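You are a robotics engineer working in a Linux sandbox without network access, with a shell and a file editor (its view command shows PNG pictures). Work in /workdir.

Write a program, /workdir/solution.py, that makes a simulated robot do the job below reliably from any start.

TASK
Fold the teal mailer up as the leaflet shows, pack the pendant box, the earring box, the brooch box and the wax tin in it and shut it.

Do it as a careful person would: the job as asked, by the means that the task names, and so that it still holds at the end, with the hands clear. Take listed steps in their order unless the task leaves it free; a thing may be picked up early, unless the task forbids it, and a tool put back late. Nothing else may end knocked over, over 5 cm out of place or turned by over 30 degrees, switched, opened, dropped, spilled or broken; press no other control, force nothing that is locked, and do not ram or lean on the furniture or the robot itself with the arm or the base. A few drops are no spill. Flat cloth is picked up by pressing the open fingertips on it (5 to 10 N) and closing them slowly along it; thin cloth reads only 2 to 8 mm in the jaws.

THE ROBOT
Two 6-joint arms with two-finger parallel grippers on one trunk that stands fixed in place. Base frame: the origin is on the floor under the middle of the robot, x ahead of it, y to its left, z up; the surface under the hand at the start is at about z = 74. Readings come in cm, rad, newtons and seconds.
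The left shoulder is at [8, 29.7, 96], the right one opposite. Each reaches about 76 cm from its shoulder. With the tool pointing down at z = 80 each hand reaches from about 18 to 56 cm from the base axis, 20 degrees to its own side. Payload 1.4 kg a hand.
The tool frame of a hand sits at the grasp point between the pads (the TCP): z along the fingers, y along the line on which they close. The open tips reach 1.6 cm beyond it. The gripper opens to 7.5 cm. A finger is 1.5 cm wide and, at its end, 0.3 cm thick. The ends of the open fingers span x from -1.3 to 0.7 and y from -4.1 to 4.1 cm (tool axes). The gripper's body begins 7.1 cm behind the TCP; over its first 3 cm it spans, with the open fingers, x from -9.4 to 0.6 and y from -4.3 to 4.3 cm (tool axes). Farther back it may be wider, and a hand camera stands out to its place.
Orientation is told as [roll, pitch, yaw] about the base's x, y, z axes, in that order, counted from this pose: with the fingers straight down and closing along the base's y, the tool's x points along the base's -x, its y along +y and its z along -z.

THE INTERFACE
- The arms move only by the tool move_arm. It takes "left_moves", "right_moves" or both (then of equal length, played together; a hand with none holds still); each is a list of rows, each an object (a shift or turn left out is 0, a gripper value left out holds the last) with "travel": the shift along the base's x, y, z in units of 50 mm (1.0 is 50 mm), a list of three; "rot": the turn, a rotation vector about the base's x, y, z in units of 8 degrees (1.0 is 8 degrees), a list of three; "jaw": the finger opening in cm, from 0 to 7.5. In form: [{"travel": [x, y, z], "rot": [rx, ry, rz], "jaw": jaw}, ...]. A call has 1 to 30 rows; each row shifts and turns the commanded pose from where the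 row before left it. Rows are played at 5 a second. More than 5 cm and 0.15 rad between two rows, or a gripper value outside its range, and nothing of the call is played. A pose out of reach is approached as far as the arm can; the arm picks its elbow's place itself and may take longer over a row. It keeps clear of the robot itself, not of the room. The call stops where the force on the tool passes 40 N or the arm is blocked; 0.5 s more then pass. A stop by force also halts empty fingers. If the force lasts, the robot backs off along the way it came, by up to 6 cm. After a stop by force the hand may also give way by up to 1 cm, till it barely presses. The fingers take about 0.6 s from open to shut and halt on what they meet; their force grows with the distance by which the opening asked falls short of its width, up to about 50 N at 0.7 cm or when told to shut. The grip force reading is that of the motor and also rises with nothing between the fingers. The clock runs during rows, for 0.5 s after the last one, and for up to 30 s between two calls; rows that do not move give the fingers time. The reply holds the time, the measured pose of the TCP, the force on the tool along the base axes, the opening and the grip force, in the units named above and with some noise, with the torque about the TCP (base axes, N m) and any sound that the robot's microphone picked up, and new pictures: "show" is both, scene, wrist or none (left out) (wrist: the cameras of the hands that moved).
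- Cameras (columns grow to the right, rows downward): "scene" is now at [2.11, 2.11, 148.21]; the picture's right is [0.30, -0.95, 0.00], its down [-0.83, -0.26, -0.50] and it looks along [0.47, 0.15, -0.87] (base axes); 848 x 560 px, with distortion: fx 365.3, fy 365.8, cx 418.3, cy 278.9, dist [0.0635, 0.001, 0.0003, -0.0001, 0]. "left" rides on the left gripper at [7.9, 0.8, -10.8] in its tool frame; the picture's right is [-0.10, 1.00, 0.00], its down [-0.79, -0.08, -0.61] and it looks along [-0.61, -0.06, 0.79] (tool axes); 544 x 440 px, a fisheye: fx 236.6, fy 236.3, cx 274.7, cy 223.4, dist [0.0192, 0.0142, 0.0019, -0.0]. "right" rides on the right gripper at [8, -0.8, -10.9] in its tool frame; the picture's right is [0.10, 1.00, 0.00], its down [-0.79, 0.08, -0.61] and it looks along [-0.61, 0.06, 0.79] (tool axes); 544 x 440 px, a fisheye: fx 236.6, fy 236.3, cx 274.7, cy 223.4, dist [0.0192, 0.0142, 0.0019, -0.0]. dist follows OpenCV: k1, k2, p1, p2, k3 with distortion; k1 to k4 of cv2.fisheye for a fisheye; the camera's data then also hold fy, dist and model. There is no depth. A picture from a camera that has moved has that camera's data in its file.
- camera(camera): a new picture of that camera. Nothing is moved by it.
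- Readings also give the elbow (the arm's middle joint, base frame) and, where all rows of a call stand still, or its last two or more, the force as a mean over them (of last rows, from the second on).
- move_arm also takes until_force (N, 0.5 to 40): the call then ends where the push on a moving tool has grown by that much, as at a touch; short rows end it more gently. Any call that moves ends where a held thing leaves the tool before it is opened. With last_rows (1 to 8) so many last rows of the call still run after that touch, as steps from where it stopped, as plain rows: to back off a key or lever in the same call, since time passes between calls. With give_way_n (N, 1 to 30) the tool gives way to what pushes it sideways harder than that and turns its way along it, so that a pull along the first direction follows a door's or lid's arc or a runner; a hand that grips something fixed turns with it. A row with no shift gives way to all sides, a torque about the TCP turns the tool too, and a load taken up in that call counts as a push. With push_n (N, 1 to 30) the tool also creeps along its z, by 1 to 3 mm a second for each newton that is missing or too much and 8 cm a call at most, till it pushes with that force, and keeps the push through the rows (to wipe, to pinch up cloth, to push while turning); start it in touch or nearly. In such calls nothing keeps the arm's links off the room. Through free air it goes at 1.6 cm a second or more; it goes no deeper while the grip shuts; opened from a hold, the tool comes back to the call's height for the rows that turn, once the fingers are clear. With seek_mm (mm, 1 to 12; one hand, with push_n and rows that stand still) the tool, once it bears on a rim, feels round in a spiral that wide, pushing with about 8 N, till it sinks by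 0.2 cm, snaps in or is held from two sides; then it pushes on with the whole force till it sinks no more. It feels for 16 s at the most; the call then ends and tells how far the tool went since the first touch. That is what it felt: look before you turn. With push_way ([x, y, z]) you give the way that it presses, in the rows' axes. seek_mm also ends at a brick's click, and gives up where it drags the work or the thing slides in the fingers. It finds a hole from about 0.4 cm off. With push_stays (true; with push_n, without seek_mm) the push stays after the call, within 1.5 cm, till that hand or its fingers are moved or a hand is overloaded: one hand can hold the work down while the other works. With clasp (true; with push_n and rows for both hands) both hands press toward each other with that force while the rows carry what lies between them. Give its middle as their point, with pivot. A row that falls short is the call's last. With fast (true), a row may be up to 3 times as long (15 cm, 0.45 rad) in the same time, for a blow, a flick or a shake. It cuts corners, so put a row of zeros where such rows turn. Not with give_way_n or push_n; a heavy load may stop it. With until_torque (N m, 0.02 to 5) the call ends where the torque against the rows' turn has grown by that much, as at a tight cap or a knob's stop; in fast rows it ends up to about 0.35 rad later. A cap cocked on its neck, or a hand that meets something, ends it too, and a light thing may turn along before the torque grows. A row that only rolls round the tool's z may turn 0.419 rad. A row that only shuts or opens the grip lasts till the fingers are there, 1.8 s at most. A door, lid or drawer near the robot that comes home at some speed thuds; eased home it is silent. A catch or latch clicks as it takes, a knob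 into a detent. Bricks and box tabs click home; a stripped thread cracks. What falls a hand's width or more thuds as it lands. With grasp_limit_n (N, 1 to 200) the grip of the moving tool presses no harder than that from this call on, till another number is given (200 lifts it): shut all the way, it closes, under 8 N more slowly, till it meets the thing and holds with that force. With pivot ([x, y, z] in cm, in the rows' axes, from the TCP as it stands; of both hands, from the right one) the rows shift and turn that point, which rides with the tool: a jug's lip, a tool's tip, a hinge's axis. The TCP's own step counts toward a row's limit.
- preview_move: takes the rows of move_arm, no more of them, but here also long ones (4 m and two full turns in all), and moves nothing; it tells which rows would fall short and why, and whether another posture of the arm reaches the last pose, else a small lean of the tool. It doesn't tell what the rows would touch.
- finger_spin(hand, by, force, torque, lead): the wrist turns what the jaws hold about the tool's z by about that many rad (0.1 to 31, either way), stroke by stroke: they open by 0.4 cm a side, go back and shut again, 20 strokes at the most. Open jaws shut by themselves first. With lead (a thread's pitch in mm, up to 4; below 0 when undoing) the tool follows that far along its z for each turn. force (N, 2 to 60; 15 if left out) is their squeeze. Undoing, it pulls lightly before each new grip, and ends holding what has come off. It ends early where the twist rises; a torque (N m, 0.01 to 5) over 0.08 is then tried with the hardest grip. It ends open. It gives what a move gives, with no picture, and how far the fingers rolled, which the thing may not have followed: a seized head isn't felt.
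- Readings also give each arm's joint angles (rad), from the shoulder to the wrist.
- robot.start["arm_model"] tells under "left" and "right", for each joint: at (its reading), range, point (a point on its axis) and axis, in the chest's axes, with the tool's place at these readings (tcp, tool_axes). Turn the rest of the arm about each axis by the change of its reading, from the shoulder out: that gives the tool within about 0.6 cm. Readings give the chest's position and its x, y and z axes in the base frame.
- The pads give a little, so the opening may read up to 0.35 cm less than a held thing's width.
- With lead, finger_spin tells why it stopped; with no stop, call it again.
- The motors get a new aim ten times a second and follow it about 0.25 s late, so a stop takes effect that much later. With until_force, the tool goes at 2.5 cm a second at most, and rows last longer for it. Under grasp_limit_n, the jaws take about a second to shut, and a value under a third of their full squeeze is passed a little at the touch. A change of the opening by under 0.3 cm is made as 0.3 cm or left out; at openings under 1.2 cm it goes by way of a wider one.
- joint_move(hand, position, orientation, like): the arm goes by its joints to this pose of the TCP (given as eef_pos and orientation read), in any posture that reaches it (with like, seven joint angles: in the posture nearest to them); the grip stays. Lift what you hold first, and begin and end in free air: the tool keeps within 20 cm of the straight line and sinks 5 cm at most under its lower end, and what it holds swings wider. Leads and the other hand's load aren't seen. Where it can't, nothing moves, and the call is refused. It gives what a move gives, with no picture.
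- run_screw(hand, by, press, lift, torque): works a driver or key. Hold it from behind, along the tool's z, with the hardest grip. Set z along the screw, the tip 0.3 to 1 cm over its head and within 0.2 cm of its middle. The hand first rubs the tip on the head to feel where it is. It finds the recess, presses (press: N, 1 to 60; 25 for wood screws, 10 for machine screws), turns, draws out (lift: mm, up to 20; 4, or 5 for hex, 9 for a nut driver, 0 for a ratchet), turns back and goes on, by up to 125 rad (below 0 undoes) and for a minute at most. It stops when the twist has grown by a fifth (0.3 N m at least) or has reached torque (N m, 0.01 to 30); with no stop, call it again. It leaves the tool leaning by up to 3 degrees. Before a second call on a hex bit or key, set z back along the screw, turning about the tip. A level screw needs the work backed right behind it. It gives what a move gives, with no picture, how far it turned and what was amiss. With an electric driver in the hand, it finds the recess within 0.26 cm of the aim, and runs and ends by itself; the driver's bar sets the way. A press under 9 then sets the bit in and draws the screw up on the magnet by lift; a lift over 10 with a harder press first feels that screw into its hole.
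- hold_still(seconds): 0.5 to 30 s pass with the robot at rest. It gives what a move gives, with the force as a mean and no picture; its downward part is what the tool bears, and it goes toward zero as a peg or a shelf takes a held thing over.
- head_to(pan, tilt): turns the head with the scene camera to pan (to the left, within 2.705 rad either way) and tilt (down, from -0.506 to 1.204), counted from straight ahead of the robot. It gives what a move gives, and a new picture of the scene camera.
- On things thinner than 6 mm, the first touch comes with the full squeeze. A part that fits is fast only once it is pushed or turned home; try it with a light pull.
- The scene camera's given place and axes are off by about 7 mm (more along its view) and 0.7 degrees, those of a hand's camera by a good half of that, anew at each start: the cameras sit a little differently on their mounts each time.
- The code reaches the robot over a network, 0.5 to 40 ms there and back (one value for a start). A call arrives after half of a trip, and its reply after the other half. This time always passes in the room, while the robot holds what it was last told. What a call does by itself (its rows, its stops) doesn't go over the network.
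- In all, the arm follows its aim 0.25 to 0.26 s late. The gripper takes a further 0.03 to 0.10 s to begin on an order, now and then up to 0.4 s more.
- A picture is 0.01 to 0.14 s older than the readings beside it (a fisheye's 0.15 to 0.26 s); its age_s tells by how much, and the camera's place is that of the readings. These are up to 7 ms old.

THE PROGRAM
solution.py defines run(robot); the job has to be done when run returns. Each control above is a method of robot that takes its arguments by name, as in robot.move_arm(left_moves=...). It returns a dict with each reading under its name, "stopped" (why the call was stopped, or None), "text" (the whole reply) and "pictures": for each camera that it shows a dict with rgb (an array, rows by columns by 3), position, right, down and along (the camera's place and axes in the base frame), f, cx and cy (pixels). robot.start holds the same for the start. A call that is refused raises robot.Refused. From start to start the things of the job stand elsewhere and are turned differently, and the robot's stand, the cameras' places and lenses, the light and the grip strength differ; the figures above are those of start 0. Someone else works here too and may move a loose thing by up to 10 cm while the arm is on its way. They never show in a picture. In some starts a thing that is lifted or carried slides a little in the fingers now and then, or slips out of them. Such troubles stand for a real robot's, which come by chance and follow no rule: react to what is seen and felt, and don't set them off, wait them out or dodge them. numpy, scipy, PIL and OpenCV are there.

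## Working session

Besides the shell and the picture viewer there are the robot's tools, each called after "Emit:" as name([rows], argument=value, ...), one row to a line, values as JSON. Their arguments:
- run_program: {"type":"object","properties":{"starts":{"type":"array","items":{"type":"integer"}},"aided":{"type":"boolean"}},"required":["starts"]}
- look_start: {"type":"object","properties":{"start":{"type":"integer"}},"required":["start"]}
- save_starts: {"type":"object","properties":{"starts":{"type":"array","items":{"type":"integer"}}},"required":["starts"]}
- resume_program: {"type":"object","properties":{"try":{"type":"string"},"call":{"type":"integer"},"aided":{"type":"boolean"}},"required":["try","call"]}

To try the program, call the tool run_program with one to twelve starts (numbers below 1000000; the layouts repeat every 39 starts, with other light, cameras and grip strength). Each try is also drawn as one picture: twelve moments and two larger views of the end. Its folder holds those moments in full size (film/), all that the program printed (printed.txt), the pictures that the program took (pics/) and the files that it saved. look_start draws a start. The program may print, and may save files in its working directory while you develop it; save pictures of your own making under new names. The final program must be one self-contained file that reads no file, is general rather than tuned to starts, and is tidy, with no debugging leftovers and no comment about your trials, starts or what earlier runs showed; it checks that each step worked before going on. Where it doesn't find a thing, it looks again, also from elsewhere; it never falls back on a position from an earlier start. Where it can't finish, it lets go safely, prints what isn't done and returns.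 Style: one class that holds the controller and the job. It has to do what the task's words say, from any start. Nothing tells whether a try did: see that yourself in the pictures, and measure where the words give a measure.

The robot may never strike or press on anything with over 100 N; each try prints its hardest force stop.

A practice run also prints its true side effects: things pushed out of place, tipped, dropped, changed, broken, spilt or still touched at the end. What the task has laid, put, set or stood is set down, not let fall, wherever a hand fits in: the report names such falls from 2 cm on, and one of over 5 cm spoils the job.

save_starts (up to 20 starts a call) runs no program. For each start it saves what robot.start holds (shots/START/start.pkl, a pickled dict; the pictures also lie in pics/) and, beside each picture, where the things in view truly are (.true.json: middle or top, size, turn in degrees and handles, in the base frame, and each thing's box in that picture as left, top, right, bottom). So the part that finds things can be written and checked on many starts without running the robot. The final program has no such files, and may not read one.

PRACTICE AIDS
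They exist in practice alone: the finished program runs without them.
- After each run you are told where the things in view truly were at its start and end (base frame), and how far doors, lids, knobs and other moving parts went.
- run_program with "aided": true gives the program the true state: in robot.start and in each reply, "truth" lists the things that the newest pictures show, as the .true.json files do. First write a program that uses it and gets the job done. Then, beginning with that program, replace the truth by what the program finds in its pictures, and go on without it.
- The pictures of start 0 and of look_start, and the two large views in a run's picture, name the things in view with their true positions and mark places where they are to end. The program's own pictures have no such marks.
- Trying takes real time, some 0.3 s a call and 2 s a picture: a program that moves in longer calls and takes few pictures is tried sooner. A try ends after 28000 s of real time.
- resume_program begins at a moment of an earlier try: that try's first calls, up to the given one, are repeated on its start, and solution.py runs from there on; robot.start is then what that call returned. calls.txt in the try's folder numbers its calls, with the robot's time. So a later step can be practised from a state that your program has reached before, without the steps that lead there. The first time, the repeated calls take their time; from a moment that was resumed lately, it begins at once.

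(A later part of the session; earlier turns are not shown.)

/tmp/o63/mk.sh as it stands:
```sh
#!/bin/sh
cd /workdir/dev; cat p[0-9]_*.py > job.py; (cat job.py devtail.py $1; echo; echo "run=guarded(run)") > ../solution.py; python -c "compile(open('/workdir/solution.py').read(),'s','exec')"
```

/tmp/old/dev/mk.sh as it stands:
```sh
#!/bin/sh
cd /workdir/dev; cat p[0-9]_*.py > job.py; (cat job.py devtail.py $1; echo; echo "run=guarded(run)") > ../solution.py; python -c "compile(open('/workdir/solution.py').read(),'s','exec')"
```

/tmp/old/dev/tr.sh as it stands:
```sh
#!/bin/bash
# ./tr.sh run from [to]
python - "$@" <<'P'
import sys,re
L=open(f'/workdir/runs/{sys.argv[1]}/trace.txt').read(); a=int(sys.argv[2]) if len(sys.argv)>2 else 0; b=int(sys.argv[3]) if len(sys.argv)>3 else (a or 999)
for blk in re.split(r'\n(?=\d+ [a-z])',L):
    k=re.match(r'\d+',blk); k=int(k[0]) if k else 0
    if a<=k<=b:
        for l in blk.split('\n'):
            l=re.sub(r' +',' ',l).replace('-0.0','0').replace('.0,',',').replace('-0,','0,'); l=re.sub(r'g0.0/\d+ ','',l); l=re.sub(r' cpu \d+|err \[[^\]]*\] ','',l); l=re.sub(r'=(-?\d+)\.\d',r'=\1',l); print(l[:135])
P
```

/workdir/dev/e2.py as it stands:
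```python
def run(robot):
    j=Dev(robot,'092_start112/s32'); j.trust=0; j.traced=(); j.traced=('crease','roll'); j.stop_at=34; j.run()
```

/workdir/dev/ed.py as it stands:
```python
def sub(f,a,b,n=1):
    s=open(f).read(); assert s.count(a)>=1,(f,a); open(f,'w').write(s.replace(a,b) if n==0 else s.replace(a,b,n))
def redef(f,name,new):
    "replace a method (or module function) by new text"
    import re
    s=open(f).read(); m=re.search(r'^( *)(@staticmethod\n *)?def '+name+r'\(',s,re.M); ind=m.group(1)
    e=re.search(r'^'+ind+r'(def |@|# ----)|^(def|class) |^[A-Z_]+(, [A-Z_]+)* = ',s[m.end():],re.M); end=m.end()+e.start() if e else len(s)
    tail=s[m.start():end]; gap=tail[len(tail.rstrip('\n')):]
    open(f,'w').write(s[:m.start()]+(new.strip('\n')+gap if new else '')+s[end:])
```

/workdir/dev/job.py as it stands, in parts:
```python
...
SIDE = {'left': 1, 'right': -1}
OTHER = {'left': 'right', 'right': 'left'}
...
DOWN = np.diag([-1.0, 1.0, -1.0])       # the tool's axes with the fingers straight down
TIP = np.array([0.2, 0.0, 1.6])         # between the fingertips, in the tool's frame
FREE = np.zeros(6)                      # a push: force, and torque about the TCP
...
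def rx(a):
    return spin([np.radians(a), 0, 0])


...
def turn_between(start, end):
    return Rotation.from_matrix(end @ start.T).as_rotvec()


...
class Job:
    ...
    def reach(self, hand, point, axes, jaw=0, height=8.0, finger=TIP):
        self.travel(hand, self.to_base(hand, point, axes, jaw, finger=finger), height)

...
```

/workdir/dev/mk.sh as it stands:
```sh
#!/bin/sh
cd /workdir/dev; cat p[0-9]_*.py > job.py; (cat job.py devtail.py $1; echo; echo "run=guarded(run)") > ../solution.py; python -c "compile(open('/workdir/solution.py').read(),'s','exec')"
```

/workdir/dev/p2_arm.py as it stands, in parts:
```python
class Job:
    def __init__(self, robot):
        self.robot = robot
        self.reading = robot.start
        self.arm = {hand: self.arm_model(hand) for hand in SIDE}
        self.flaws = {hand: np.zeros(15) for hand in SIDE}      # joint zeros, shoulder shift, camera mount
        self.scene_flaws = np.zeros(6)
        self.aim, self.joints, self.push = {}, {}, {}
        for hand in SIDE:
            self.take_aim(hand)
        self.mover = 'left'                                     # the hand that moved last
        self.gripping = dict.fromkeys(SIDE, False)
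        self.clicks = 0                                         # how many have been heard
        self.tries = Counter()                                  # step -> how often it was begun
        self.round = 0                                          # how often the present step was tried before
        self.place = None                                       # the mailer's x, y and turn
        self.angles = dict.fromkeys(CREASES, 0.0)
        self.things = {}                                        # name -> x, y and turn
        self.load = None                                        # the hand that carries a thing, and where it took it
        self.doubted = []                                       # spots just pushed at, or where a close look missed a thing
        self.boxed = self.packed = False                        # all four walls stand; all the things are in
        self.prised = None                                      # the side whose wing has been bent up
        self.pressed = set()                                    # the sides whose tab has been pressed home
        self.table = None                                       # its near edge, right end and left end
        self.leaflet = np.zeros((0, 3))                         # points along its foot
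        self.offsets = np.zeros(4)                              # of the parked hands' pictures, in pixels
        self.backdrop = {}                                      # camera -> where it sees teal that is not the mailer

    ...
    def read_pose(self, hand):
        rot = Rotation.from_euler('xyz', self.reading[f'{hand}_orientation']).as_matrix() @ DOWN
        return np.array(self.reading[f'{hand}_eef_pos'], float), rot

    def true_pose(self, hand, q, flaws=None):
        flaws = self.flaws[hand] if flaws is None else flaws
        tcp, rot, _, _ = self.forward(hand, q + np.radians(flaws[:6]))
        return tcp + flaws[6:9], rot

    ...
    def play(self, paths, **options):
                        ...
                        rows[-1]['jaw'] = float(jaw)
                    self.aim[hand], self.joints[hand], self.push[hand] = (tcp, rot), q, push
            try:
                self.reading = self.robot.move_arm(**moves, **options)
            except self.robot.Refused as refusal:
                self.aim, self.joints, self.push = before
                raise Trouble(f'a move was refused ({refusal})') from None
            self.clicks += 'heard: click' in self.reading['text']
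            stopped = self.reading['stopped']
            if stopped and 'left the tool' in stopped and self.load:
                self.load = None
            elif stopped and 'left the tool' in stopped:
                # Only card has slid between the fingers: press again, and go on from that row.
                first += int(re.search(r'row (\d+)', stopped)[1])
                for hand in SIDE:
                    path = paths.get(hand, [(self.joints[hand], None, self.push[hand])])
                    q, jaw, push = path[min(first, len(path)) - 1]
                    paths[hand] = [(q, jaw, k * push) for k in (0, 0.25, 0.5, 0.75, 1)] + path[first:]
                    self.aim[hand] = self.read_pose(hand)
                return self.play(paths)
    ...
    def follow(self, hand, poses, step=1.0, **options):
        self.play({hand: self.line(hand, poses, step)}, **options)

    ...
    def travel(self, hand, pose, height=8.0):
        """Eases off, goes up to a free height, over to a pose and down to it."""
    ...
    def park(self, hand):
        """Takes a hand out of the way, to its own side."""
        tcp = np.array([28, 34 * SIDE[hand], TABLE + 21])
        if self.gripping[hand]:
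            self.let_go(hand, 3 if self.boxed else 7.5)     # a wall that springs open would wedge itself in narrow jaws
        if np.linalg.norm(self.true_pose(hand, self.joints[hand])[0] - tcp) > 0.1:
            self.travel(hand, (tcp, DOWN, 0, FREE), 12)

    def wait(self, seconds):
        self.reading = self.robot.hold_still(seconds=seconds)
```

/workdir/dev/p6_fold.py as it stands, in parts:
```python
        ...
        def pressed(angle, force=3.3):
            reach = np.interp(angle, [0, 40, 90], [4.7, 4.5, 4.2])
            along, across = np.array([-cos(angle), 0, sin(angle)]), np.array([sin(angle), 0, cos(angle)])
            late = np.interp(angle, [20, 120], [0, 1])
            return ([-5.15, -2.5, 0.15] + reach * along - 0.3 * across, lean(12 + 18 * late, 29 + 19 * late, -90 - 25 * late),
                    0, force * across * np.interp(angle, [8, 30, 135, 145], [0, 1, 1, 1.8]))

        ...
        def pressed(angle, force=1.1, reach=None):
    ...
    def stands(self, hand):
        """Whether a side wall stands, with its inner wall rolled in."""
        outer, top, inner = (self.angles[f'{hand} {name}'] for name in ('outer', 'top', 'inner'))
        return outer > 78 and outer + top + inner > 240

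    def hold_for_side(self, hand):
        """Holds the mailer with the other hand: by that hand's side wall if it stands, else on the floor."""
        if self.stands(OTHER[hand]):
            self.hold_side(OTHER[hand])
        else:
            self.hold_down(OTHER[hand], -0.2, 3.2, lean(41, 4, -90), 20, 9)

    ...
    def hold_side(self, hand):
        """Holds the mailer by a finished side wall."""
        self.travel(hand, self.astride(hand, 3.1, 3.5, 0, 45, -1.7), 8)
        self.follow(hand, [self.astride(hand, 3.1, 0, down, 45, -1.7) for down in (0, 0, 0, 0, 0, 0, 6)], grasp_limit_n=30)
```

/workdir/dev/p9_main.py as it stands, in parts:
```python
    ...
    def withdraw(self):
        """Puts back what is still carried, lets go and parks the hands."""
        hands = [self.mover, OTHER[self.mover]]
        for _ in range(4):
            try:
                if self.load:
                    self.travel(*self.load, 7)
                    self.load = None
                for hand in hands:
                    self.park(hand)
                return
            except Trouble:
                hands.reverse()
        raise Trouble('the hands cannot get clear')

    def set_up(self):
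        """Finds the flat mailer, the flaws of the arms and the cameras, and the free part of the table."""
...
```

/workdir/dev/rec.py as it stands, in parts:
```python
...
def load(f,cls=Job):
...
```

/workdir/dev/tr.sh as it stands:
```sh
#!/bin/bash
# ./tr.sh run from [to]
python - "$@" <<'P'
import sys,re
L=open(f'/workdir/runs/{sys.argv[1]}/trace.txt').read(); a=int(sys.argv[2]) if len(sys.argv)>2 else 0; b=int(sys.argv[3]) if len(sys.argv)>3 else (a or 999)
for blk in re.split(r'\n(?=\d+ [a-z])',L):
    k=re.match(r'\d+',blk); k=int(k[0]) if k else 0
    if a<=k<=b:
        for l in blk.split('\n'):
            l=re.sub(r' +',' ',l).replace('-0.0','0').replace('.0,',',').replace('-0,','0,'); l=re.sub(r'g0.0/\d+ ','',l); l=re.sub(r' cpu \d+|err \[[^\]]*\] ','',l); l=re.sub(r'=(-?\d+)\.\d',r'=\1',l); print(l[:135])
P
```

```bash
cd /workdir/dev; ./tr.sh 103_start117 12 13 | cut -c1-200; ./tr.sh 103_start123 13 | cut -c1-200;  ./tr.sh 103_start123 19 23 | cut -c1-190; ./tr.sh 103_start123 27 | cut -c1-200
```

```text
12 fold the left front ear in
 208 travel r -0.1,2.7,1.4 e0.1,-0.1,-0.1 F1,0,0 41.4 0.3 -3.0
 210 bear r -0.3,3,0.3 e-0.2,0.1,-0.4 F-2,-1,10 
 212 bear r -0.6,3,0.0 e-0.5,0.2,-0.6 F-1,-2,18 
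 214 travel l -7.7,15.7,2.1 e0.1,0,0.1 F0,0,-0 o -0.6,3,0.0 F0,-1,17 
 [215] sweep stopped in row 19 (left hand): the force on the tool passed its limit at 44 N (the readings are from after the stop); the 
 216 fold_e l -4.4,11.3,1.9 e0,0,0 F3,0,-1 front=91 LfrontE=23 42.0 -0.8 -4.0
 TROUBLE a move was cut short (stopped in row 19 (left hand): the force on the tool passed its limit at 44 N (the readi fold_ear:1119 >
 [222] t445 P[42.3 -1. -3.6] | LfrontE=14 | fit 0.028
13 fold the left front ear in #1
 224 travel r -0.4,3.2,1.0 e-0.2,0.4,-0.5 F0,0,1 front=81
 226 bear r -0.6,3.2,0.2 e-0.4,0.4,-0.5 F-2,-3,12 
 228 bear r -0.7,3.4,0 e-0.6,0.6,-0.7 F-3,-4,22 
 230 travel l -7.3,15.2,2.3 e0.5,-0.4,0.3 F0,0,1 o -0.7,3.4,0 F-2,-3,21 LfrontE=14
 232 fold_e l -2.8,5.2,1.7 e0.1,-0.5,0.1 F3,0,-0 o -0.7,3.4,0 F-1,-2,22 front=78 LfrontE=148
 235 fold_e l -1.7,10,2.4 e0.5,-0.4,0.2 F2,-1,-0 o -0.7,3.4,0 F-2,-4,22 front=76 LfrontE=87
 237 fold_e l -1.7,14,4.3 e0.5,-0.3,0.0 F1,-1,-2 o -0.7,3.4,0 F-1,-4,22 
 [243] t486 P[42.3 -0.9 -3.6] | front=75? tuck=0? LfrontE=87 | fit 0.031
13 fold the left front ear in
 233 travel r -0.4,2.9,1.9 e-0.3,0.1,0.3 F0,1,-0 
 235 bear r -0.9,3.4,0.3 e-0.7,0.5,-0.4 F0,0,8 
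 237 bear r -1.2,3.4,0.0 e-1.1,0.6,-0.7 F-1,-2,20 
 239 travel l -7.9,15.8,2.2 e-0.2,0.1,0.3 F-1,1,1 o -1.2,3.4,0.0 F0,-2,19 
 [240] sweep stopped in row 20 (left hand): the force on the tool passed its limit at 44 N (the readings are from after the stop); the 
 241 fold_e l -4.7,11.4,2.2 e0,0,0 F0,0,1 front=92 LfrontE=24 42.8 -0.8 -1.0
 TROUBLE a move was cut short (stopped in row 20 (left hand): the force on the tool passed its limit at 44 N (the readi fold_ear:1119 >
 [247] t457 P[42.8 -0.6 -1.1] | LfrontE=15 | fit 0.027
19 crease the right wall
 345 travel l -1.3,3.7,0.7 e-1.2,0.9,-0.9 F0,0,1 front=73 Louter=0
 347 bear l -1.4,3.5,0.2 e-1.3,0.7,-0.4 F-3,8,24 LfrontE=81
 349 bear l -1.4,3.4,0.3 e-1.2,0.6,-0.4 F-3,8,20 
 351 travel r -1.3,18,9.4 e-0.2,0.4,-0.4 g4.0/0 F-1,-1,2 o -1.3,3.4,0.3 F-3,7,19 
 353 crease r -1.5,13,3.4 e-0.4,0.3,-0.3 g4.0/0 F0,-1,1 o -1.3,3.4,0.3 F-3,7,18 RbackE=78 43.0 -0.7 -1.0
 355 crease r -1.4,13,3.3 e-0.3,0.2,-0.4 g1.0/0 F1,0,-2 o -1.3,3.4,0.3 F-2,7,19 Router=45
 357 crease r -1.4,12.4,3.7 e-0.3,-0.7,0.4 g0.3/34 F-5,-6,15 o -1.3,3.3,0.3 F-2,7,20 Router=51 Rtop=15 Rinner=-0
 359 crease r -1.4,14,2.1 e-0.3,0.4,-0.3 g0.2/32 F1,-2,3 o -1.3,3.3,0.3 F-2,7,20 Router=20 Rtop=71 Rinner=2
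 361 crease r -1.4,14.2,1.4 e-0.4,0.2,0 g0.2/31 F-3,-3,6 o -1.3,3.3,0.3 F-3,6,19 Router=13 Rtop=96 Rinner=5
 363 crease r -1.4,14.3,1.1 e-0.4,0.2,0.1 g0.2/31 F-4,-3,7 o -1.3,3.3,0.3 F-2,5,18 RfrontE=84 Router=9 Rtop=100 Rinner=7
 366 crease r -1.3,12.1,4.6 e-0.3,0.7,-0.2 g0.2/32 F1,-2,2 o -1.3,3.3,0.3 F-4,5,18 RfrontE=79 Router=54 Rtop=64 Rinner=1
 369 crease r -1.4,11.8,10.3 e-0.3,0.3,-0.5 g2.5/0 F0,0,-2 o -1.3,3.3,0.4 F-2,6,17 Rtop=58
 [375] t692 P[43. -0.6 0.1] | LfrontE=81 Router=33 Rtop=59 | BAD Rinner 7/1, earr [ 0.6 -0.3 0.7] | fit 0.024
20 roll the right wall in
 377 travel l -1.3,8.2,5.9 e-1.2,0.8,-0.8 g5.4/0 F0,1,1 LfrontE=83
 379 bear l -1.8,8.6,4.1 e-1.7,1.2,-1.4 g5.4/0 F0,0,4 back=92 LfrontE=95 LbackE=74 43.9 -1.0 1.0
 381 bear l -2.1,8.6,3.7 e-2,1.2,-1.8 g5.4/0 F-2,2,15 LfrontE=93
 383 travel r -0.7,14.6,4.5 e-0.2,0.4,-0.5 g7.5/0 F-1,0,2 o -2.1,8.6,3.7 F-1,0,15 RbackE=87 Router=27
 385 roll_s r -0.7,11.6,4.5 e-0.3,0.3,-0.3 g7.5/0 F0,-1,1 o -2.1,8.6,3.7 F-1,1,15 
 387 roll_s r -0.6,8,7.0 e-0.1,0.4,-0.8 g7.5/0 F0,-5,1 o -2.1,8.6,3.7 F-1,1,16 RfrontE=85 RbackE=89 Router=79 Rtop=-11 Rinner=-4
 389 roll_s r -0.6,8.3,6.5 e-0.1,0.3,-0.4 g5.6/0 F0,-2,1 o -2.1,8.6,3.7 F-2,2,16 Router=82 Rtop=-18
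 391 roll_s r -0.6,7.6,5.7 e-0.1,0.5,-0.4 g5.2/1 F-1,-3,0 o -2.1,8.6,3.7 F-1,2,15 Router=78 Rtop=-11 Rinner=-3
 393 roll_s l -1.5,8.4,3.5 e-1.4,1.1,-1.2 g2.2/1 F0,5,21 o -0.6,7.6,5.6 F-1,-1,-2 LfrontE=95 43.6 -0.9 2.0
 395 roll_s r -1.5,11.2,0.8 e-1,4.1,-0.3 g4.1/9 F-9,-12,28 o -1.5,8.3,3.4 F0,3,19 RfrontE=71 LbackE=76 Router=36 Rtop=60 Rinner=-1
 397 roll_s r -1.4,11.3,1.0 e-0.9,2.8,0.0 g3.5/24 F-7,-9,23 o -1.5,8.3,3.4 F1,3,19 LfrontE=97 RfrontE=66 Router=38 Rinner=-2
 399 seat_t r -1.4,11.3,1.6 e-0.9,2.8,0.3 g2.6/50 F-12,-9,32 o -1.5,8.3,3.4 F1,3,18 RfrontE=64 Router=47 Rtop=51 Rinner=-4
 [400] seat_tab stopped in row 7 (right hand): the held thing left the tool; the commanded pose is now the measured one [-0.3, 0.9, 3.2
 402 seat_t r -0.8,8.8,4.5 e-0.3,0.3,0.1 g1.2/2 F0,-2,-1 o -1,7.7,3.4 F0,3,21 LfrontE=115 RfrontE=73 LbackE=97 Louter=4 Router=67 Rtop=
 403 seat_t r -0.8,8.8,4.5 e-0.3,0.3,0.1 g1.2/2 F0,-2,-1 o -1,7.7,3.4 F0,3,21 
 405 seat_t r -0.7,8.6,4.6 e-0.3,0.1,0.1 g1.1/11 F0,-1,0 o -0.9,7.7,3.4 F1,2,20 RfrontE=74 Router=70 Rtop=14
 407 let_go l -0.6,7.4,4.2 e-0.5,0,-0.5 g3.0/0 F0,1,2 LfrontE=122 LbackE=100 Rwing=42
 410 seat_t r -1.2,8.4,3.8 e-0.7,-0.1,-0.5 g0.6/10 F0,0,1 front=46 back=83 lid=-4 LfrontE=84 RfrontE=85 Router=85 Rtop=2 Rwing=67 43.5 
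 412 seat_t r -1.5,8.6,3.4 e-1,0.1,-0.8 g0.6/10 F-1,0,6 Rwing=69 43.2 -0.1 1.0
 414 seat_t r -1.6,8.6,3.3 e-1.1,0.1,-0.8 g0.6/10 F-3,0,11 
 416 seat_t r -1.9,8.7,3.1 e-1.4,0.2,-1.0 g0.6/11 F-4,-1,19 
 418 seat_t r -2,8.9,2.9 e-1.5,0.4,-1.1 g0.7/11 F-4,1,23 
 420 seat_t r -2.3,9,2.6 e-1.8,0.5,-1.3 g0.7/12 F1,0,25 
 422 seat_t r -2.4,9,2.4 e-2,0.5,-1.5 g0.7/11 F0,1,29 
 424 seat_t r -0.6,8.3,4.1 e-0.2,-0.2,0.1 g1.4/1 F1,0,-0 front=55 back=80 RfrontE=74 RbackE=83 Router=66 Rtop=16 Rinner=1 Rwing=38 43.7
 426 seat_t r -0.6,8.3,3.8 e-0.1,-0.2,0.2 g1.4/1 F0,0,1 
 428 seat_t r -0.4,8.2,3.8 e0,-0.3,0.2 g0.6/10 F0,0,0 front=52 back=77 RfrontE=88 RbackE=89 Router=89 Rtop=4 Rinner=-0 44.2 -0.3 1.0
 430 seat_t r -0.8,8.4,3.4 e-0.3,-0.1,-0.1 g0.6/10 F1,0,9 
 432 seat_t r -0.8,8.4,3.3 e-0.3,-0.1,-0.1 g0.6/10 F0,1,14 
 434 seat_t r -1,8.4,3.2 e-0.5,-0.1,-0.2 g0.6/10 F-2,0,21 
 436 seat_t r -1.2,8.6,3.0 e-0.8,0.1,-0.3 g0.6/10 F-1,-1,22 
 438 seat_t r -1.4,8.7,2.7 e-0.9,0.2,-0.5 g0.6/10 F0,0,24 
 440 seat_t r -1.5,8.8,2.5 e-1,0.3,-0.7 g0.6/10 F-1,-1,29 
 442 seat_t r -0.5,8.3,3.5 e0,-0.2,0.2 g1.2/3 F0,0,0 front=60 RfrontE=80 RbackE=84 Router=74 Rtop=16 Rinner=1 43.8 0.8 2.0
 444 seat_t r -0.5,8.3,3.7 e0,-0.2,0.1 g1.2/2 F0,0,-1 
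 446 seat_t r -0.5,8.3,3.7 e0,-0.2,0.1 g0.6/14 F1,0,-1 RfrontE=89 RbackE=89 Router=89 Rtop=2 Rinner=-0 43.9 -0.3 1.0
 448 seat_t r -0.8,8.4,3.5 e-0.3,-0.1,0.0 g0.6/14 F0,0,11 
 450 seat_t r -0.8,8.4,3.4 e-0.4,-0.1,-0.1 g0.6/11 F-2,-1,17 
 452 seat_t r -1,8.6,3.1 e-0.5,0.1,-0.3 g0.6/11 F-4,-1,26 
 454 seat_t r -1.2,8.7,2.9 e-0.7,0.2,-0.4 g0.6/11 F-4,-1,25 
 456 seat_t r -1.4,8.8,2.6 e-0.9,0.3,-0.6 g0.6/11 F-5,-1,27 
 458 seat_t r -0.4,8.3,3.5 e0.1,-0.2,0.2 g1.4/1 F-1,-1,1 front=63 RfrontE=81 RbackE=84 Router=74 Rtop=12 Rinner=1 44.1 0.8 0.0
 460 let_go r -0.5,8.3,3.4 e0,-0.2,0.1 g7.5/0 F0,0,1 front=65 RfrontE=79 RbackE=78 Router=54 Rtop=14 44.1 1.2 0.0
 [465] t776 P[44. 1.5 0.4] | front=65? LfrontE=84 Router=51 Rtop=15 Rwing=38? | BAD earr [ 0.6 -0.2 -1.1] | fit 0.024
21 draw the mailer into place #2
 466 travel l -6.7,3.3,2.5 e-0.1,0.3,-0.8 g3.0/0 F-2,1,2 
 467 hold_f l -6.7,3.2,2.4 e-0.1,0.3,-0.8 g0.3/34 F1,0,2 43.8 1.3 0.0
 468 drag l -6.8,3.3,2.5 e-0.2,0.4,-0.8 g0.3/33 F1,0,0 41.9 0.2 1.0
 469 let_go l -6.9,3.3,2.4 e-0.3,0.3,-0.8 g7.5/0 F0,-1,0 
 [474] t803 P[41.8 0.4 1. ] | | fit 0.023
22 crease the right wall #1
 476 travel l -0.3,3.1,1.1 e-0.2,0.3,-0.4 F0,-1,2 back=74 LbackE=80 Louter=0
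 478 bear l -0.5,2.8,0.4 e-0.3,0,-0.3 F-3,5,18 42.1 -0.1 1.0
 480 bear l -0.5,2.9,0.3 e-0.4,0,-0.4 F-3,6,20 
 482 travel r -1.2,15.2,11.5 e-0.1,-0.1,0.1 g4.0/0 F0,1,1 o -0.5,2.8,0.3 F-2,5,19 
 484 crease r -1.1,12.2,4.3 e0,0,0.0 g4.0/0 F-1,0,2 o -0.5,2.8,0.3 F-1,5,19 Router=50
 486 crease r -1,12,4.3 e0,-0.2,0.1 g1.5/0 F-1,1,-1 o -0.5,2.8,0.3 F-2,4,19 
 488 crease r -1.2,12.4,3.7 e-0.1,-0.7,0.4 g0.3/34 F-4,-6,11 o -0.5,2.8,0.3 F-3,5,20 Rtop=22 Rinner=-2
 490 crease r -1.2,13.7,2.6 e-0.2,0.1,0.2 g0.3/27 F-1,-4,4 o -0.5,2.8,0.3 F-2,4,20 Router=26 Rtop=68 Rinner=0
 492 crease r -1.2,14,1.9 e-0.2,0,0.5 g0.2/31 F-2,-4,6 o -0.5,2.8,0.3 F-2,4,20 Router=18 Rtop=92 Rinner=4
 494 crease r -1.3,14.1,1.7 e-0.2,0,0.6 g0.2/32 F-2,-5,7 o -0.5,2.8,0.3 F-2,5,20 Router=15 Rtop=97
 497 crease r -1.2,11.5,5.0 e-0.1,0.1,0.1 g0.2/32 F-1,-1,-1 o -0.5,2.8,0.3 F-3,4,19 Router=61 Rtop=57 Rinner=1
 500 crease r -1.2,11.3,10.7 e-0.1,-0.3,0 g2.5/0 F1,-1,-2 o -0.5,2.8,0.3 F-1,4,18 Rtop=55
 [506] t851 P[42.1 0.1 1.2] | Router=39 Rtop=55 | fit 0.025
23 roll the right wall in #1
 508 travel l -0.7,7.7,5.8 e-0.3,0.4,-0.9 g6.3/0 F-2,0,1 LfrontE=82
 510 bear l -0.5,7.3,5.4 e-0.1,-0.1,0 g6.3/0 F0,0,11 front=70 LfrontE=91 LbackE=82
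 512 bear l -0.6,7.3,5.3 e-0.2,-0.1,-0.2 g6.3/0 F0,1,17 
 514 travel r -0.6,14,5.4 e-0.2,-0.2,0.3 g7.5/0 F0,0,1 o -0.6,7.2,5.3 F2,0,17 Router=35
 516 roll_s r -0.7,11.1,5.0 e-0.2,-0.2,0.1 g7.5/0 F0,0,1 o -0.6,7.2,5.3 F1,1,17 
 518 roll_s r -0.5,7.4,8.0 e0,-0.2,0.1 g7.5/0 F0,-2,0 o -0.6,7.2,5.3 F1,1,16 LfrontE=93 RfrontE=89 LbackE=85 RbackE=88 Router=87
 520 roll_s r -0.5,7.8,7.1 e0,-0.2,0.1 g5.5/0 F-1,-2,0 o -0.7,7.2,5.3 F1,1,18 RfrontE=93 RbackE=91 Router=89 Rtop=49
 522 roll_s r -0.5,6.9,6.4 e0,-0.3,0.3 g5.2/0 F0,-2,-1 o -0.7,7.2,5.3 F1,0,16 Rtop=60 Rinner=6
 524 roll_s l -0.6,7.3,4.4 e-0.5,-0.1,-0.2 g2.2/0 F-3,2,17 o -0.5,7,6.3 F0,-3,-1 LfrontE=84 RfrontE=89 RbackE=89 Router=87 Rtop=67 Rinn
 526 roll_s r -0.6,7,1.0 e-0.1,-0.1,0.0 g3.8/1 F1,0,3 o -0.5,7.2,4.4 F-1,2,17 Rtop=94 Rinner=53
 528 roll_s r -0.6,8,1.2 e-0.1,-0.5,0.2 g1.8/23 F2,0,1 o -0.6,7.2,4.4 F1,1,15 LbackE=87 Router=88 Rtop=79 Rinner=89
 530 seat_t r -0.6,8.1,1.4 e-0.1,-0.4,0.1 g1.6/16 F0,-1,-0 o -0.6,7.2,4.4 F-1,1,16 Rtop=75 Rinner=95
 [531] seat_tab stopped in row 4 (right hand): the held thing left the tool; the commanded pose is now the measured one [-0.9, 0.5, 1.2
 533 seat_t r -0.7,8.2,4.3 e-0.2,-0.3,-0.2 g1.6/10 F2,3,-5 o -0.5,7.3,4.4 F0,1,16 LbackE=78 Louter=10 Rtop=71 Rinner=101 41.8 -0.3 0.0
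 534 seat_t r -0.7,8.2,4.3 e-0.2,-0.3,-0.2 g1.6/10 F2,3,-5 o -0.5,7.3,4.4 F0,1,16 
 536 seat_t r -0.7,8.2,4.3 e-0.2,-0.3,-0.2 g1.6/11 F1,3,-5 o -0.6,7.3,4.4 F-1,0,15 
 538 let_go l -0.3,7.1,4.8 e-0.2,-0.3,0.2 g3.0/0 F1,1,2 LfrontE=77 LbackE=68 41.9 -0.9 0.0
 541 seat_t r -2,9.3,3.3 e-1.5,0.8,-1.0 g1.3/13 F0,1,1 front=81 back=88 Rwing=13 40.5 -1.2 1.0
 543 seat_t r -2.6,9.6,2.8 e-2.1,1.1,-1.4 g1.2/8 F-1,-1,1 Rinner=105 39.9 -1.4 1.0
 545 seat_t r -3.3,10,2.3 e-2.9,1.5,-1.8 g0.9/8 F0,1,1 Rinner=109 39.1 -1.7 1.0
 547 seat_t r -3.8,10.1,2.0 e-3.3,1.6,-2.1 g0.9/8 F0,1,0 38.7 -1.7 1.0
 549 seat_t r -4.3,10.3,1.6 e-3.8,1.8,-2.4 g0.9/9 F2,0,2 Rinner=107 38.3 -1.9 1.0
 551 seat_t r -4.7,10.5,1.3 e-4.2,2,-2.7 g0.9/10 F0,1,3 37.9 -2.0 2.0
 553 seat_t r -0.7,8.7,4.0 e-0.2,0.2,-0.1 g1.2/2 F2,1,-1 Rinner=104 41.7 -0.6 1.0
 555 seat_t r -0.5,8.6,3.8 e0,0.1,0.1 g1.5/0 F-1,-1,2 
 557 seat_t r -0.4,8.6,3.8 e0,0.1,0.1 g0.9/29 F-1,0,-0 back=86 Rtop=69 Rinner=110 41.5 -0.2 1.0
 559 seat_t r -0.5,8.7,3.5 e0,0.2,0.0 g0.9/30 F-3,0,17 
 561 seat_t r -0.6,8.8,3.4 e-0.1,0.3,0.0 g0.9/30 F-4,1,21 
 563 seat_t r -0.7,8.8,3.2 e-0.2,0.3,-0.1 g0.9/30 F-5,-1,25 
 565 seat_t r -1,9,2.8 e-0.6,0.5,-0.5 g0.9/30 F-3,0,26 
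 567 seat_t r -1.2,9.1,2.7 e-0.7,0.6,-0.5 g0.9/30 F-5,0,28 Rtop=72 Rinner=107
 569 seat_t r -0.6,8.6,3.3 e-0.1,0.1,0.0 g1.4/0 F0,1,-0 back=83
 571 seat_t r -0.5,8.6,3.6 e0,0.1,0 g1.4/0 F-1,0,-1 
 573 seat_t r -0.5,8.5,3.7 e0,0,0 g0.9/20 F0,0,0 
 575 seat_t r -0.6,8.7,3.4 e-0.1,0.2,-0.1 g0.9/19 F-3,0,16 
 577 seat_t r -0.7,8.8,3.3 e-0.2,0.3,-0.1 g0.9/19 F-4,1,19 Rtop=77 Rinner=102
 [578] seat_tab heard: click [-0.3, -1.1, -0.2] [-5.2, -0.7, 22.6]
 579 seat_t r -0.8,8.8,3.1 e-0.3,0.3,-0.3 g0.9/21 F-5,-1,23 front=86 back=87 Rtop=84 Rinner=96
 580 let_go r -0.5,8.7,3.2 e-0.1,0.2,-0.1 g7.5/0 F0,0,-0 
 [585] t929 P[41.7 0.1 1.4] | front=88? back=85? LfrontE=76 RfrontE=89 LbackE=66 RbackE=87? Router=90 Rtop=84 Rinner=95 Rwing=14 | BAD 
27 lift the left wall
 635 travel r -5.2,3,3.6 e0,0,0.0 g3.0/0 F0,0,0 Rtop=94 Rinner=84
 637 hold_f r -5.3,3,3.5 e0,0,-0.1 g0.3/33 F0,0,-0 41.0 0.0 -2.0
 639 travel l -0.8,22,0.4 e-0.1,0,-0.5 F-1,0,1 
 641 lift_s r -5.4,3.6,4.9 e-0.2,0.3,-0.1 g0.3/32 F1,1,-0 40.8 -0.3 -2.0
 [642] lift_side stopped in row 5 (left hand): the force on the tool passed its limit at 40 N (the readings are from after the stop); t
 643 lift_s l -0.6,19.9,0.1 e0,0,0 F0,2,1 
 TROUBLE a move was cut short (stopped in row 5 (left hand): the force on the tool passed its limit at 40 N (the readin lift_side:1159 
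 645 let_go r -5.4,3.7,4.9 e0.1,0,0.0 g7.5/0 F-1,-1,0 
 [650] t1064 P[40.8 -0.2 -0.7] | | fit 0.021
```

```bash
cd /workdir/runs; for r in 103_start123 103_start117; do echo $r; grep -E ' travel | stopped|^[0-9]+ ' $r/trace.txt | awk '/ travel /{printf "%s%s:%s ", $1,$3,$5; next} /stopped/{printf "\n**%s %s**\n",$1,$2; next}' | fold -w 220 | cut -c1-220 | head -40; done; grep -n 'move_arm' 103_start123/calls.txt | sed -n 1,2p | cut -c1-300; sed -n 238,243p 103_start123/calls.txt | cut -c1-400
```

```text
103_start123
55l:e0.3,-0.2,0.2 71r:e-0.0,-0.2,0.0 86l:e0.1,-0.1,0.1 101r:e0.1,-0.1,0.2 116l:e-0.1,0.0,0.2 123r:e-0.1,-0.0,0.1 130r:e-0.3,0.1,0.1 144l:e0.0,0.1,0.0 147r:e-0.2,0.2,0.0 158l:e0.0,0.2,0.2 161r:e-0.1,0.1,0.1 174l:e-0.2,-0.
0,0.4 176r:e0.1,-0.1,-0.0 182r:e0.1,-0.1,0.2 202r:e-0.1,0.1,0.2 212r:e-0.1,-0.0,0.2 218l:e-0.1,0.1,0.4 233r:e-0.3,0.1,0.3 239l:e-0.2,0.1,0.3 
**[240] sweep**
249r:e-0.4,0.3,-0.4 255l:e0.7,-0.6,0.1 270l:e0.6,-0.5,0.0 276r:e-0.5,0.4,-0.5 291l:e0.7,-0.7,0.2 297r:e-0.3,0.4,-0.4 312l:e0.6,-0.6,0.1 316r:e-0.2,0.5,-0.5 335r:e-0.1,0.1,-0.1 345l:e-1.2,0.9,-0.9 351r:e-0.2,0.4,-0.4 377l
:e-1.2,0.8,-0.8 383r:e-0.2,0.4,-0.5 
**[400] seat_tab**
466l:e-0.1,0.3,-0.8 476l:e-0.2,0.3,-0.4 482r:e-0.1,-0.1,0.1 508l:e-0.3,0.4,-0.9 514r:e-0.2,-0.2,0.3 
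**[531] seat_tab**
587r:e-0.3,0.2,0.2 591l:e-0.2,0.0,-0.6 607r:e-0.0,-0.1,-0.0 611l:e0.1,0.2,-0.6 626r:e0.0,0.1,0.1 635r:e0.0,-0.0,0.0 639l:e-0.1,0.0,-0.5 
**[642] lift_side**
652r:e0.3,0.0,0.1 656l:e-0.0,-0.0,0.1 676r:e-0.1,0.2,0.2 680l:e0.1,0.1,-0.1 [697]left:out [699]left:out [700]right:out [701]right:out [702]left:out [703]right:out 
103_start117
55r:e-0.1,0.0,0.0 71r:e-0.2,0.0,-0.0 86l:e-0.0,-0.1,0.2 93r:e-0.0,-0.0,-0.0 100l:e-0.1,0.0,0.2 114r:e-0.1,-0.1,0.2 117l:e0.1,0.1,0.1 128l:e0.1,0.0,0.0 135r:e-0.1,0.1,-0.0 138l:e0.0,0.2,0.1 150l:e-0.0,-0.0,-0.0 158l:e-0.1
,-0.0,0.0 160r:e0.0,0.0,0.1 166r:e0.1,-0.0,0.1 187r:e0.0,-0.0,-0.1 193l:e-0.1,-0.1,0.1 208r:e0.1,-0.1,-0.1 214l:e0.1,0.0,0.1 
**[215] sweep**
224r:e-0.2,0.4,-0.5 230l:e0.5,-0.4,0.3 245l:e0.7,-0.3,0.2 251r:e-0.4,0.4,-0.5 266l:e0.5,-0.5,0.3 272r:e-0.3,0.5,-0.2 287r:e-0.3,0.3,-0.3 291l:e0.5,-0.3,0.3 310r:e-0.2,0.5,-0.4 320r:e-0.4,0.2,-0.3 326l:e0.6,-0.2,0.3 352r:
e-0.3,0.3,-0.3 358l:e0.5,-0.4,0.3 415l:e0.6,-0.4,0.4 419r:e-0.4,0.5,-0.4 435l:e0.6,-0.4,0.5 439r:e-0.4,0.4,-0.4 454r:e-0.3,0.5,-0.3 463l:e0.5,-0.2,0.1 472l:e0.5,-0.4,0.5 476r:e-0.5,0.4,-0.5 496l:e0.3,-0.2,0.3 500r:e-0.5,
0.4,-0.5 527l:e0.4,-0.2,0.3 531r:e-0.6,0.4,-0.8 561r:e-0.4,0.4,-0.6 569l:e0.3,-0.4,0.4 585r:e-0.5,0.3,-0.5 601r:e-0.5,0.4,-0.5 617l:e0.4,-0.1,0.2 634r:e-0.5,0.3,-0.5 638l:e0.4,-0.1,0.1 672l:e0.4,-0.4,0.3 676r:e-0.5,0.3,-
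0.5 709r:e-0.5,0.3,-0.4 719l:e0.4,-0.2,0.2 723r:e-0.6,0.2,-0.3 757r:e-0.4,0.3,-0.4 763l:e0.3,-0.3,0.3 782r:e-0.6,0.3,-0.4 788l:e0.4,-0.3,0.1 
2:2 3.6 s move_arm
3:3 6.3 s move_arm
238 443.8 s move_arm
239 443.8 s camera
240 448.3 s move_arm
241 448.3 s camera
242 451.9 s move_arm
243 456.2 s move_arm
```

```bash
cd /workdir/dev; cat > /tmp/lag.py <<'E'
import pickle,glob,sys,numpy as np
from job import *
np.set_printoptions(precision=2,suppress=True,linewidth=200)
for run in sys.argv[1:]:
    L={h:[] for h in SIDE}
    for f in sorted(glob.glob(f'/workdir/runs/{run}/s[0-9][0-9].pkl')):
        d=pickle.load(open(f,'rb')); r=d['reading']
        for h in SIDE:
            rot=Rotation.from_euler('xyz',r[h+'_orientation']).as_matrix()@DOWN
            L[h].append(np.r_[np.array(r[h+'_eef_pos'])-d['aim'][h][0],np.degrees(turn_between(d['aim'][h][1],rot))])
    for h in SIDE:
        a=np.array(L[h]); print(run,h,'first',a[0],'\n  med',np.median(a[:12],0),'sd',a[:12].std(0),'\n  late',np.median(a[14:],0),'sd',a[14:].std(0))
E
PYTHONPATH=.:$PYTHONPATH python /tmp/lag.py 103_start121 103_start133 103_start117
```

```text
103_start121 left first [0.08 0.07 0.02 0.23 0.29 0.11] 
  med [ 0.02  0.05  0.01 -0.06 -0.15  0.04] sd [0.07 0.09 0.06 0.19 0.16 0.19] 
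  late [-0.06 -0.1  -0.16  0.14 -0.08  0.16] sd [0.11 0.08 0.07 0.2  0.16 0.15]
103_start121 right first [ 0.03 -0.04  0.02 -0.4   0.29 -0.11] 
  med [ 0.09 -0.06 -0.05  0.05 -0.09 -0.25] sd [0.07 0.09 0.1  0.22 0.12 0.24] 
  late [ 0.09 -0.11  0.03  0.16 -0.13 -0.08] sd [0.09 0.14 0.09 0.15 0.11 0.16]
103_start133 left first [ 0.14  0.03  0.09  0.11  0.11 -0.  ] 
  med [ 0.08  0.    0.01 -0.09  0.03  0.13] sd [0.05 0.11 0.06 0.09 0.14 0.21] 
  late [-0.04 -0.06 -0.06 -0.14 -0.12  0.14] sd [0.11 0.07 0.09 0.15 0.09 0.19]
103_start133 right first [-0.04 -0.14  0.   -0.29 -0.17  0.11] 
  med [-0.01  0.04  0.01  0.11 -0.03 -0.06] sd [0.08 0.11 0.05 0.18 0.14 0.12] 
  late [ 0.14  0.04 -0.02 -0.11 -0.13 -0.23] sd [0.1  0.08 0.12 0.16 0.15 0.14]
103_start117 left first [ 0.08  0.07  0.03  0.   -0.11  0.23] 
  med [ 0.06  0.04 -0.05  0.   -0.07 -0.05] sd [0.09 0.08 0.08 0.21 0.15 0.17] 
  late [ 0.42 -0.27  0.22 -0.05 -1.48 -1.26] sd [0.08 0.09 0.08 0.14 0.12 0.18]
103_start117 right first [ 0.07 -0.08  0.12 -0.23  0.06 -0.11] 
  med [ 0.01  0.02 -0.05  0.08 -0.1   0.  ] sd [0.09 0.09 0.09 0.1  0.09 0.17] 
  late [-0.49 -0.32 -0.52  0.47  1.21 -0.58] sd [0.11 0.08 0.11 0.18 0.15 0.22]
```

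```bash
cd /workdir/dev; cat > /tmp/e.py <<'E'
from ed import *
sub('p2_arm.py',"""        self.mover = 'left'                                     # the hand that moved last
""","""        self.adrift = set()                                     # the hands whose aim is not well known since a stop
        self.mover = 'left'                                     # the hand that moved last
""")
sub('p2_arm.py',"""            stopped = self.reading['stopped']
""","""            stopped = self.reading['stopped']
            if stopped or 'out of reach' in self.reading['text']:
                self.adrift.update(SIDE if stopped else paths)
""")
sub('p2_arm.py',"""            self.travel(hand, (tcp, DOWN, 0, FREE), 12)
""","""            self.travel(hand, (tcp, DOWN, 0, FREE), 12)
        if hand in self.adrift:                             # in free air, a hand stands where it is aimed
            self.aim[hand] = self.read_pose(hand)
            self.adrift.remove(hand)

    def make_way(self, hand):
        \"\"\"Leans a hand away from the other one.\"\"\"
        tcp, rot = self.true_pose(hand, self.joints[hand])
        leaned = rx(-15 * SIDE[hand]) @ rot
        self.follow(hand, [(tcp + (rot - leaned) @ TIP + [0, 0, 0.5], leaned, None, FREE)])
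""")
sub('p9_main.py',"""            except Trouble:
                hands.reverse()
""","""            except Trouble:
                with suppress(Trouble):
                    self.make_way(self.mover)
                hands.reverse()
""")
E
PYTHONPATH=.:$PYTHONPATH python /tmp/e.py; cat mkr.sh; grep -n 'hold_for_side\|press_ridge\|hold_side' p*.py; sed -i 's/            for h in SIDE:\n                was/&/' devtail.py; grep -n '^ *\[[0-9]*\] t' ../runs/103_start154/log.txt | tail -1 | cut -c1-60;  grep -n -B1 '^12 ' ../runs/103_start117/log.txt | cut -c1-60
```

```text
#!/bin/bash
# ./mkr.sh 067_start17/s26 [extra python]
cat > e2.py <<EOF
def run(robot):
    j=Dev(robot,'$1'); j.trust=0; j.traced=(); ${2:-pass}; j.run()
EOF
./mk.sh e2.py
p6_fold.py:101:        self.hold_for_side(hand)
p6_fold.py:127:    def hold_for_side(self, hand):
p6_fold.py:130:            self.hold_side(OTHER[hand])
p6_fold.py:163:        self.hold_for_side(hand)
p6_fold.py:191:        draw = self.hold_side(OTHER[hand]) if self.stands(OTHER[hand]) else self.hold_ears(OTHER[hand])
p6_fold.py:230:    def press_ridge(self, hand, u=-1.6, out=35):
p6_fold.py:240:    def hold_side(self, hand):
p8_shut.py:13:        self.hold_side(OTHER[hand])
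p8_shut.py:34:        self.press_ridge(OTHER[hand], -2.6, 47)
p8_shut.py:57:            self.press_ridge(OTHER[hand], -2.6, 47)
p9_main.py:43:            yield f'press the {hand} tab home', hand in self.pressed, 4, lambda: self.press_ridge(hand)
55:  [464] travel right hand out of reach, approached as far
25-   [206] t412 P[41.5  0.1 -2.7] err [ 0.1 -0.   0.1] | ba
26:12 fold the left front ear in
```

```bash
cd /workdir/dev; ./mkr.sh 103_start154/s19 "j.traced=('crease',); j.stop_at=20"
```

```text
(no output)
```

Emit:
resume_program(try="103_start154", call=434, aided=true)

```text
start 154: the program ran to its end; ended at 791 s after 32 calls; force stops 0; side effects: none; picture: runs/104_start154/film.png
truly, at the start (base frame, cm): teal mailer middle [45.2, -6.9, 74.1], turned -86.0 degrees; pendant box middle [57.3, 14.4, 74.9], turned -49.0 degrees; teal mailer inside top [45.6, -6.9, 74.3], turned -86.0 degrees; earring box middle [58.7, -24.8, 74.9], turned -165.0 degrees; brooch box middle [52.9, -34.9, 74.9], turned 22.0 degrees; wax tin middle [72.7, 15.1, 74.8], turned -33.0 degrees; teal mailer right front ear middle [38.2, -18.1, 74.1], turned to -0.0 degrees (shut 90.0, open 0.0); teal mailer right outer wall middle [45.9, -18.4, 74.1], turned to -0.0 degrees (shut 90.0, open 0.0); teal mailer front wall middle [37.4, -7.4, 74.1], turned to 0.0 degrees (shut 90.0, open 0.0); teal mailer right wall top middle [46.1, -21.4, 74.1], turned to -0.0 degrees (shut 90.0, open 0.0); teal mailer right inner wall middle [46.3, -24.2, 74.1], turned to -0.0 degrees (shut 90.0, open 0.0); teal mailer right back ear middle [53.5, -17.1, 74.1], turned to 0.0 degrees (shut 90.0, open 0.0); teal mailer back wall middle [53.0, -6.4, 74.1], turned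 to -0.0 degrees (shut 90.0, open 0.0); teal mailer left front ear middle [36.8, 3.3, 74.1], turned to -0.0 degrees (shut 90.0, open 0.0); teal mailer left outer wall middle [44.4, 4.6, 74.1], turned to -0.0 degrees (shut 90.0, open 0.0); teal mailer right lid wing middle [61.3, -15.5, 74.1], turned to 0.0 degrees (shut 90.0, open 0.0)
truly, at the end (base frame, cm): teal mailer middle [42.3, 1.3, 74.1], turned -86.0 degrees; pendant box middle [47.5, 32.2, 74.9], turned -88.0 degrees; teal mailer inside top [42.7, 1.3, 74.3], turned -86.0 degrees; earring box middle [44.0, -33.7, 74.9], turned -88.0 degrees; brooch box middle [35.9, -30.1, 74.9], turned 92.0 degrees; wax tin middle [37.8, 31.6, 74.8], turned -44.0 degrees; teal mailer right inner wall middle [43.1, -12.1, 80.1], turned to 1.5 degrees (shut 90.0, open 0.0); teal mailer right wall top middle [43.1, -12.1, 77.2], turned to 58.4 degrees (shut 90.0, open 0.0); teal mailer left lid wing middle [46.7, 11.2, 84.5], turned to 7.8 degrees (shut 90.0, open 0.0); teal mailer right front ear middle [39.9, -7.6, 76.7], turned to 83.2 degrees (shut 90.0, open 0.0); teal mailer right outer wall middle [43.0, -9.8, 75.5], turned to 30.4 degrees (shut 90.0, open 0.0); teal mailer right lid wing middle [48.2, -8.0, 84.5], turned to 0.0 degrees (shut 90.0, open 0.0); teal mailer left wall top middle [41.7, 9.8, 79.4], turned to 92.7 degrees (shut 90.0, open 0.0); teal mailer left outer wall middle [41.7, 10.1, 76.8], turned to 89.5 degrees (shut 90.0, open 0.0); teal mailer left inner wall middle [41.7, 9.4, 76.8], turned to 86.6 degrees (shut 90.0, open 0.0); teal mailer right back ear middle [45.8, -7.3, 76.7], turned to 82.6 degrees (shut 90.0, open 0.0)
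truly, parts that move: teal mailer right front ear turns from 90 (shut) to 0 (open) degrees: -0 at the start, -7.4 to 138 on the way, 83.2 at the end; teal mailer right outer wall turns from 90 (shut) to 0 (open) degrees: -0 at the start, -0 to 90.1 on the way, 30.4 at the end; teal mailer front wall turns from 90 (shut) to 0 (open) degrees: 0 at the start, 0 to 138.2 on the way, 89.9 at the end; teal mailer right wall top turns from 90 (shut) to 0 (open) degrees: -0 at the start, -0 to 100.9 on the way, 58.4 at the end; teal mailer right inner wall turns from 90 (shut) to 0 (open) degrees: -0 at the start, -0.8 to 9.4 on the way, 1.5 at the end; teal mailer right back ear turns from 90 (shut) to 0 (open) degrees: 0 at the start, -7.8 to 137.7 on the way, 82.6 at the end; teal mailer back wall turns from 90 (shut) to 0 (open) degrees: -0 at the start, -0.1 to 89.5 on the way, 89.5 at the end; teal mailer left front ear turns from 90 (shut) to 0 (open) degrees: -0 at the start, -7.4 to 140.1 on the way, 89.4 at the end
While trying to crease the right wall: a move was cut short (out of reach).
Not done: roll the right wall in, and all that follows it (stop here).
```

```bash
cd /workdir/dev; ./tr.sh 104_start154 20 | tail -9 | cut -c1-170; cat > /tmp/e.py <<'E'
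from ed import *
sub('p6_fold.py','''    def hold_for_side(self, hand):
        """Holds the mailer with the other hand: by that hand's side wall if it stands, else on the floor."""
        if self.stands(OTHER[hand]):
            self.hold_side(OTHER[hand])
''','''    def hold_for_side(self, hand, by_wall):
        """Holds the mailer with the other hand: in the given way if that hand's side wall stands, else on the floor."""
        if self.stands(OTHER[hand]):
            by_wall(OTHER[hand])
''')
sub('p6_fold.py','''        self.hold_for_side(hand)
        self.reach(hand, *pressed(-15''','''        self.hold_for_side(hand, self.hold_side)
        self.reach(hand, *pressed(-15''')
sub('p6_fold.py','''        self.hold_for_side(hand)
        if inner < 120''','''        self.hold_for_side(hand, self.press_ridge)
        if inner < 120''')
E
PYTHONPATH=.:$PYTHONPATH python /tmp/e.py; ./mkr.sh 103_start154/s19 "j.traced=('crease',); j.stop_at=22"
```

```text
 [454] crease_side right hand out of reach, approached as far as the arm can: row 7 (row 7: the arm would meet the other arm; short by 
 455 crease r -0.8,13.1,3.3 e0,0.1,-0.1 g0.2/27 F2,1,0 o -1.6,8.5,3.3 F-2,0,8 Router=30 Rtop=88 Rinner=2
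 TROUBLE a move was cut short (out of reach) crease_side:1205 > follow:490 > play:1723
 456 let_go r -0.3,13.5,4.4 e0.5,0.6,1.0 g7.4/0 F-1,-2,10 o -1.6,8.5,3.3 F-1,0,8 
 [457] travel right hand out of reach, approached as far as the arm can: row 1 (row 1: the arm would meet the other arm; short by 2.1 c
 459 make_w r -0.7,13,4.1 e-0.5,-0.5,-0.9 g7.5/0 F2,2,-0 o -1.6,8.5,3.3 F-1,0,8 RfrontE=103 RbackE=82 Rtop=58
 460 let_go l -1.5,8.3,3.4 e-0.2,-0.2,0 g7.5/0 F-1,1,0 42.3 1.2 4.0
 [466] t791 P[41.9 0.1 1.4] | back=89? Router=30 Rtop=58 | BAD RfrontE 16/83, Rtop 39/58, Linner 92/87, Rinner 19/2, pend [ 1.4 -0.1 -0
```

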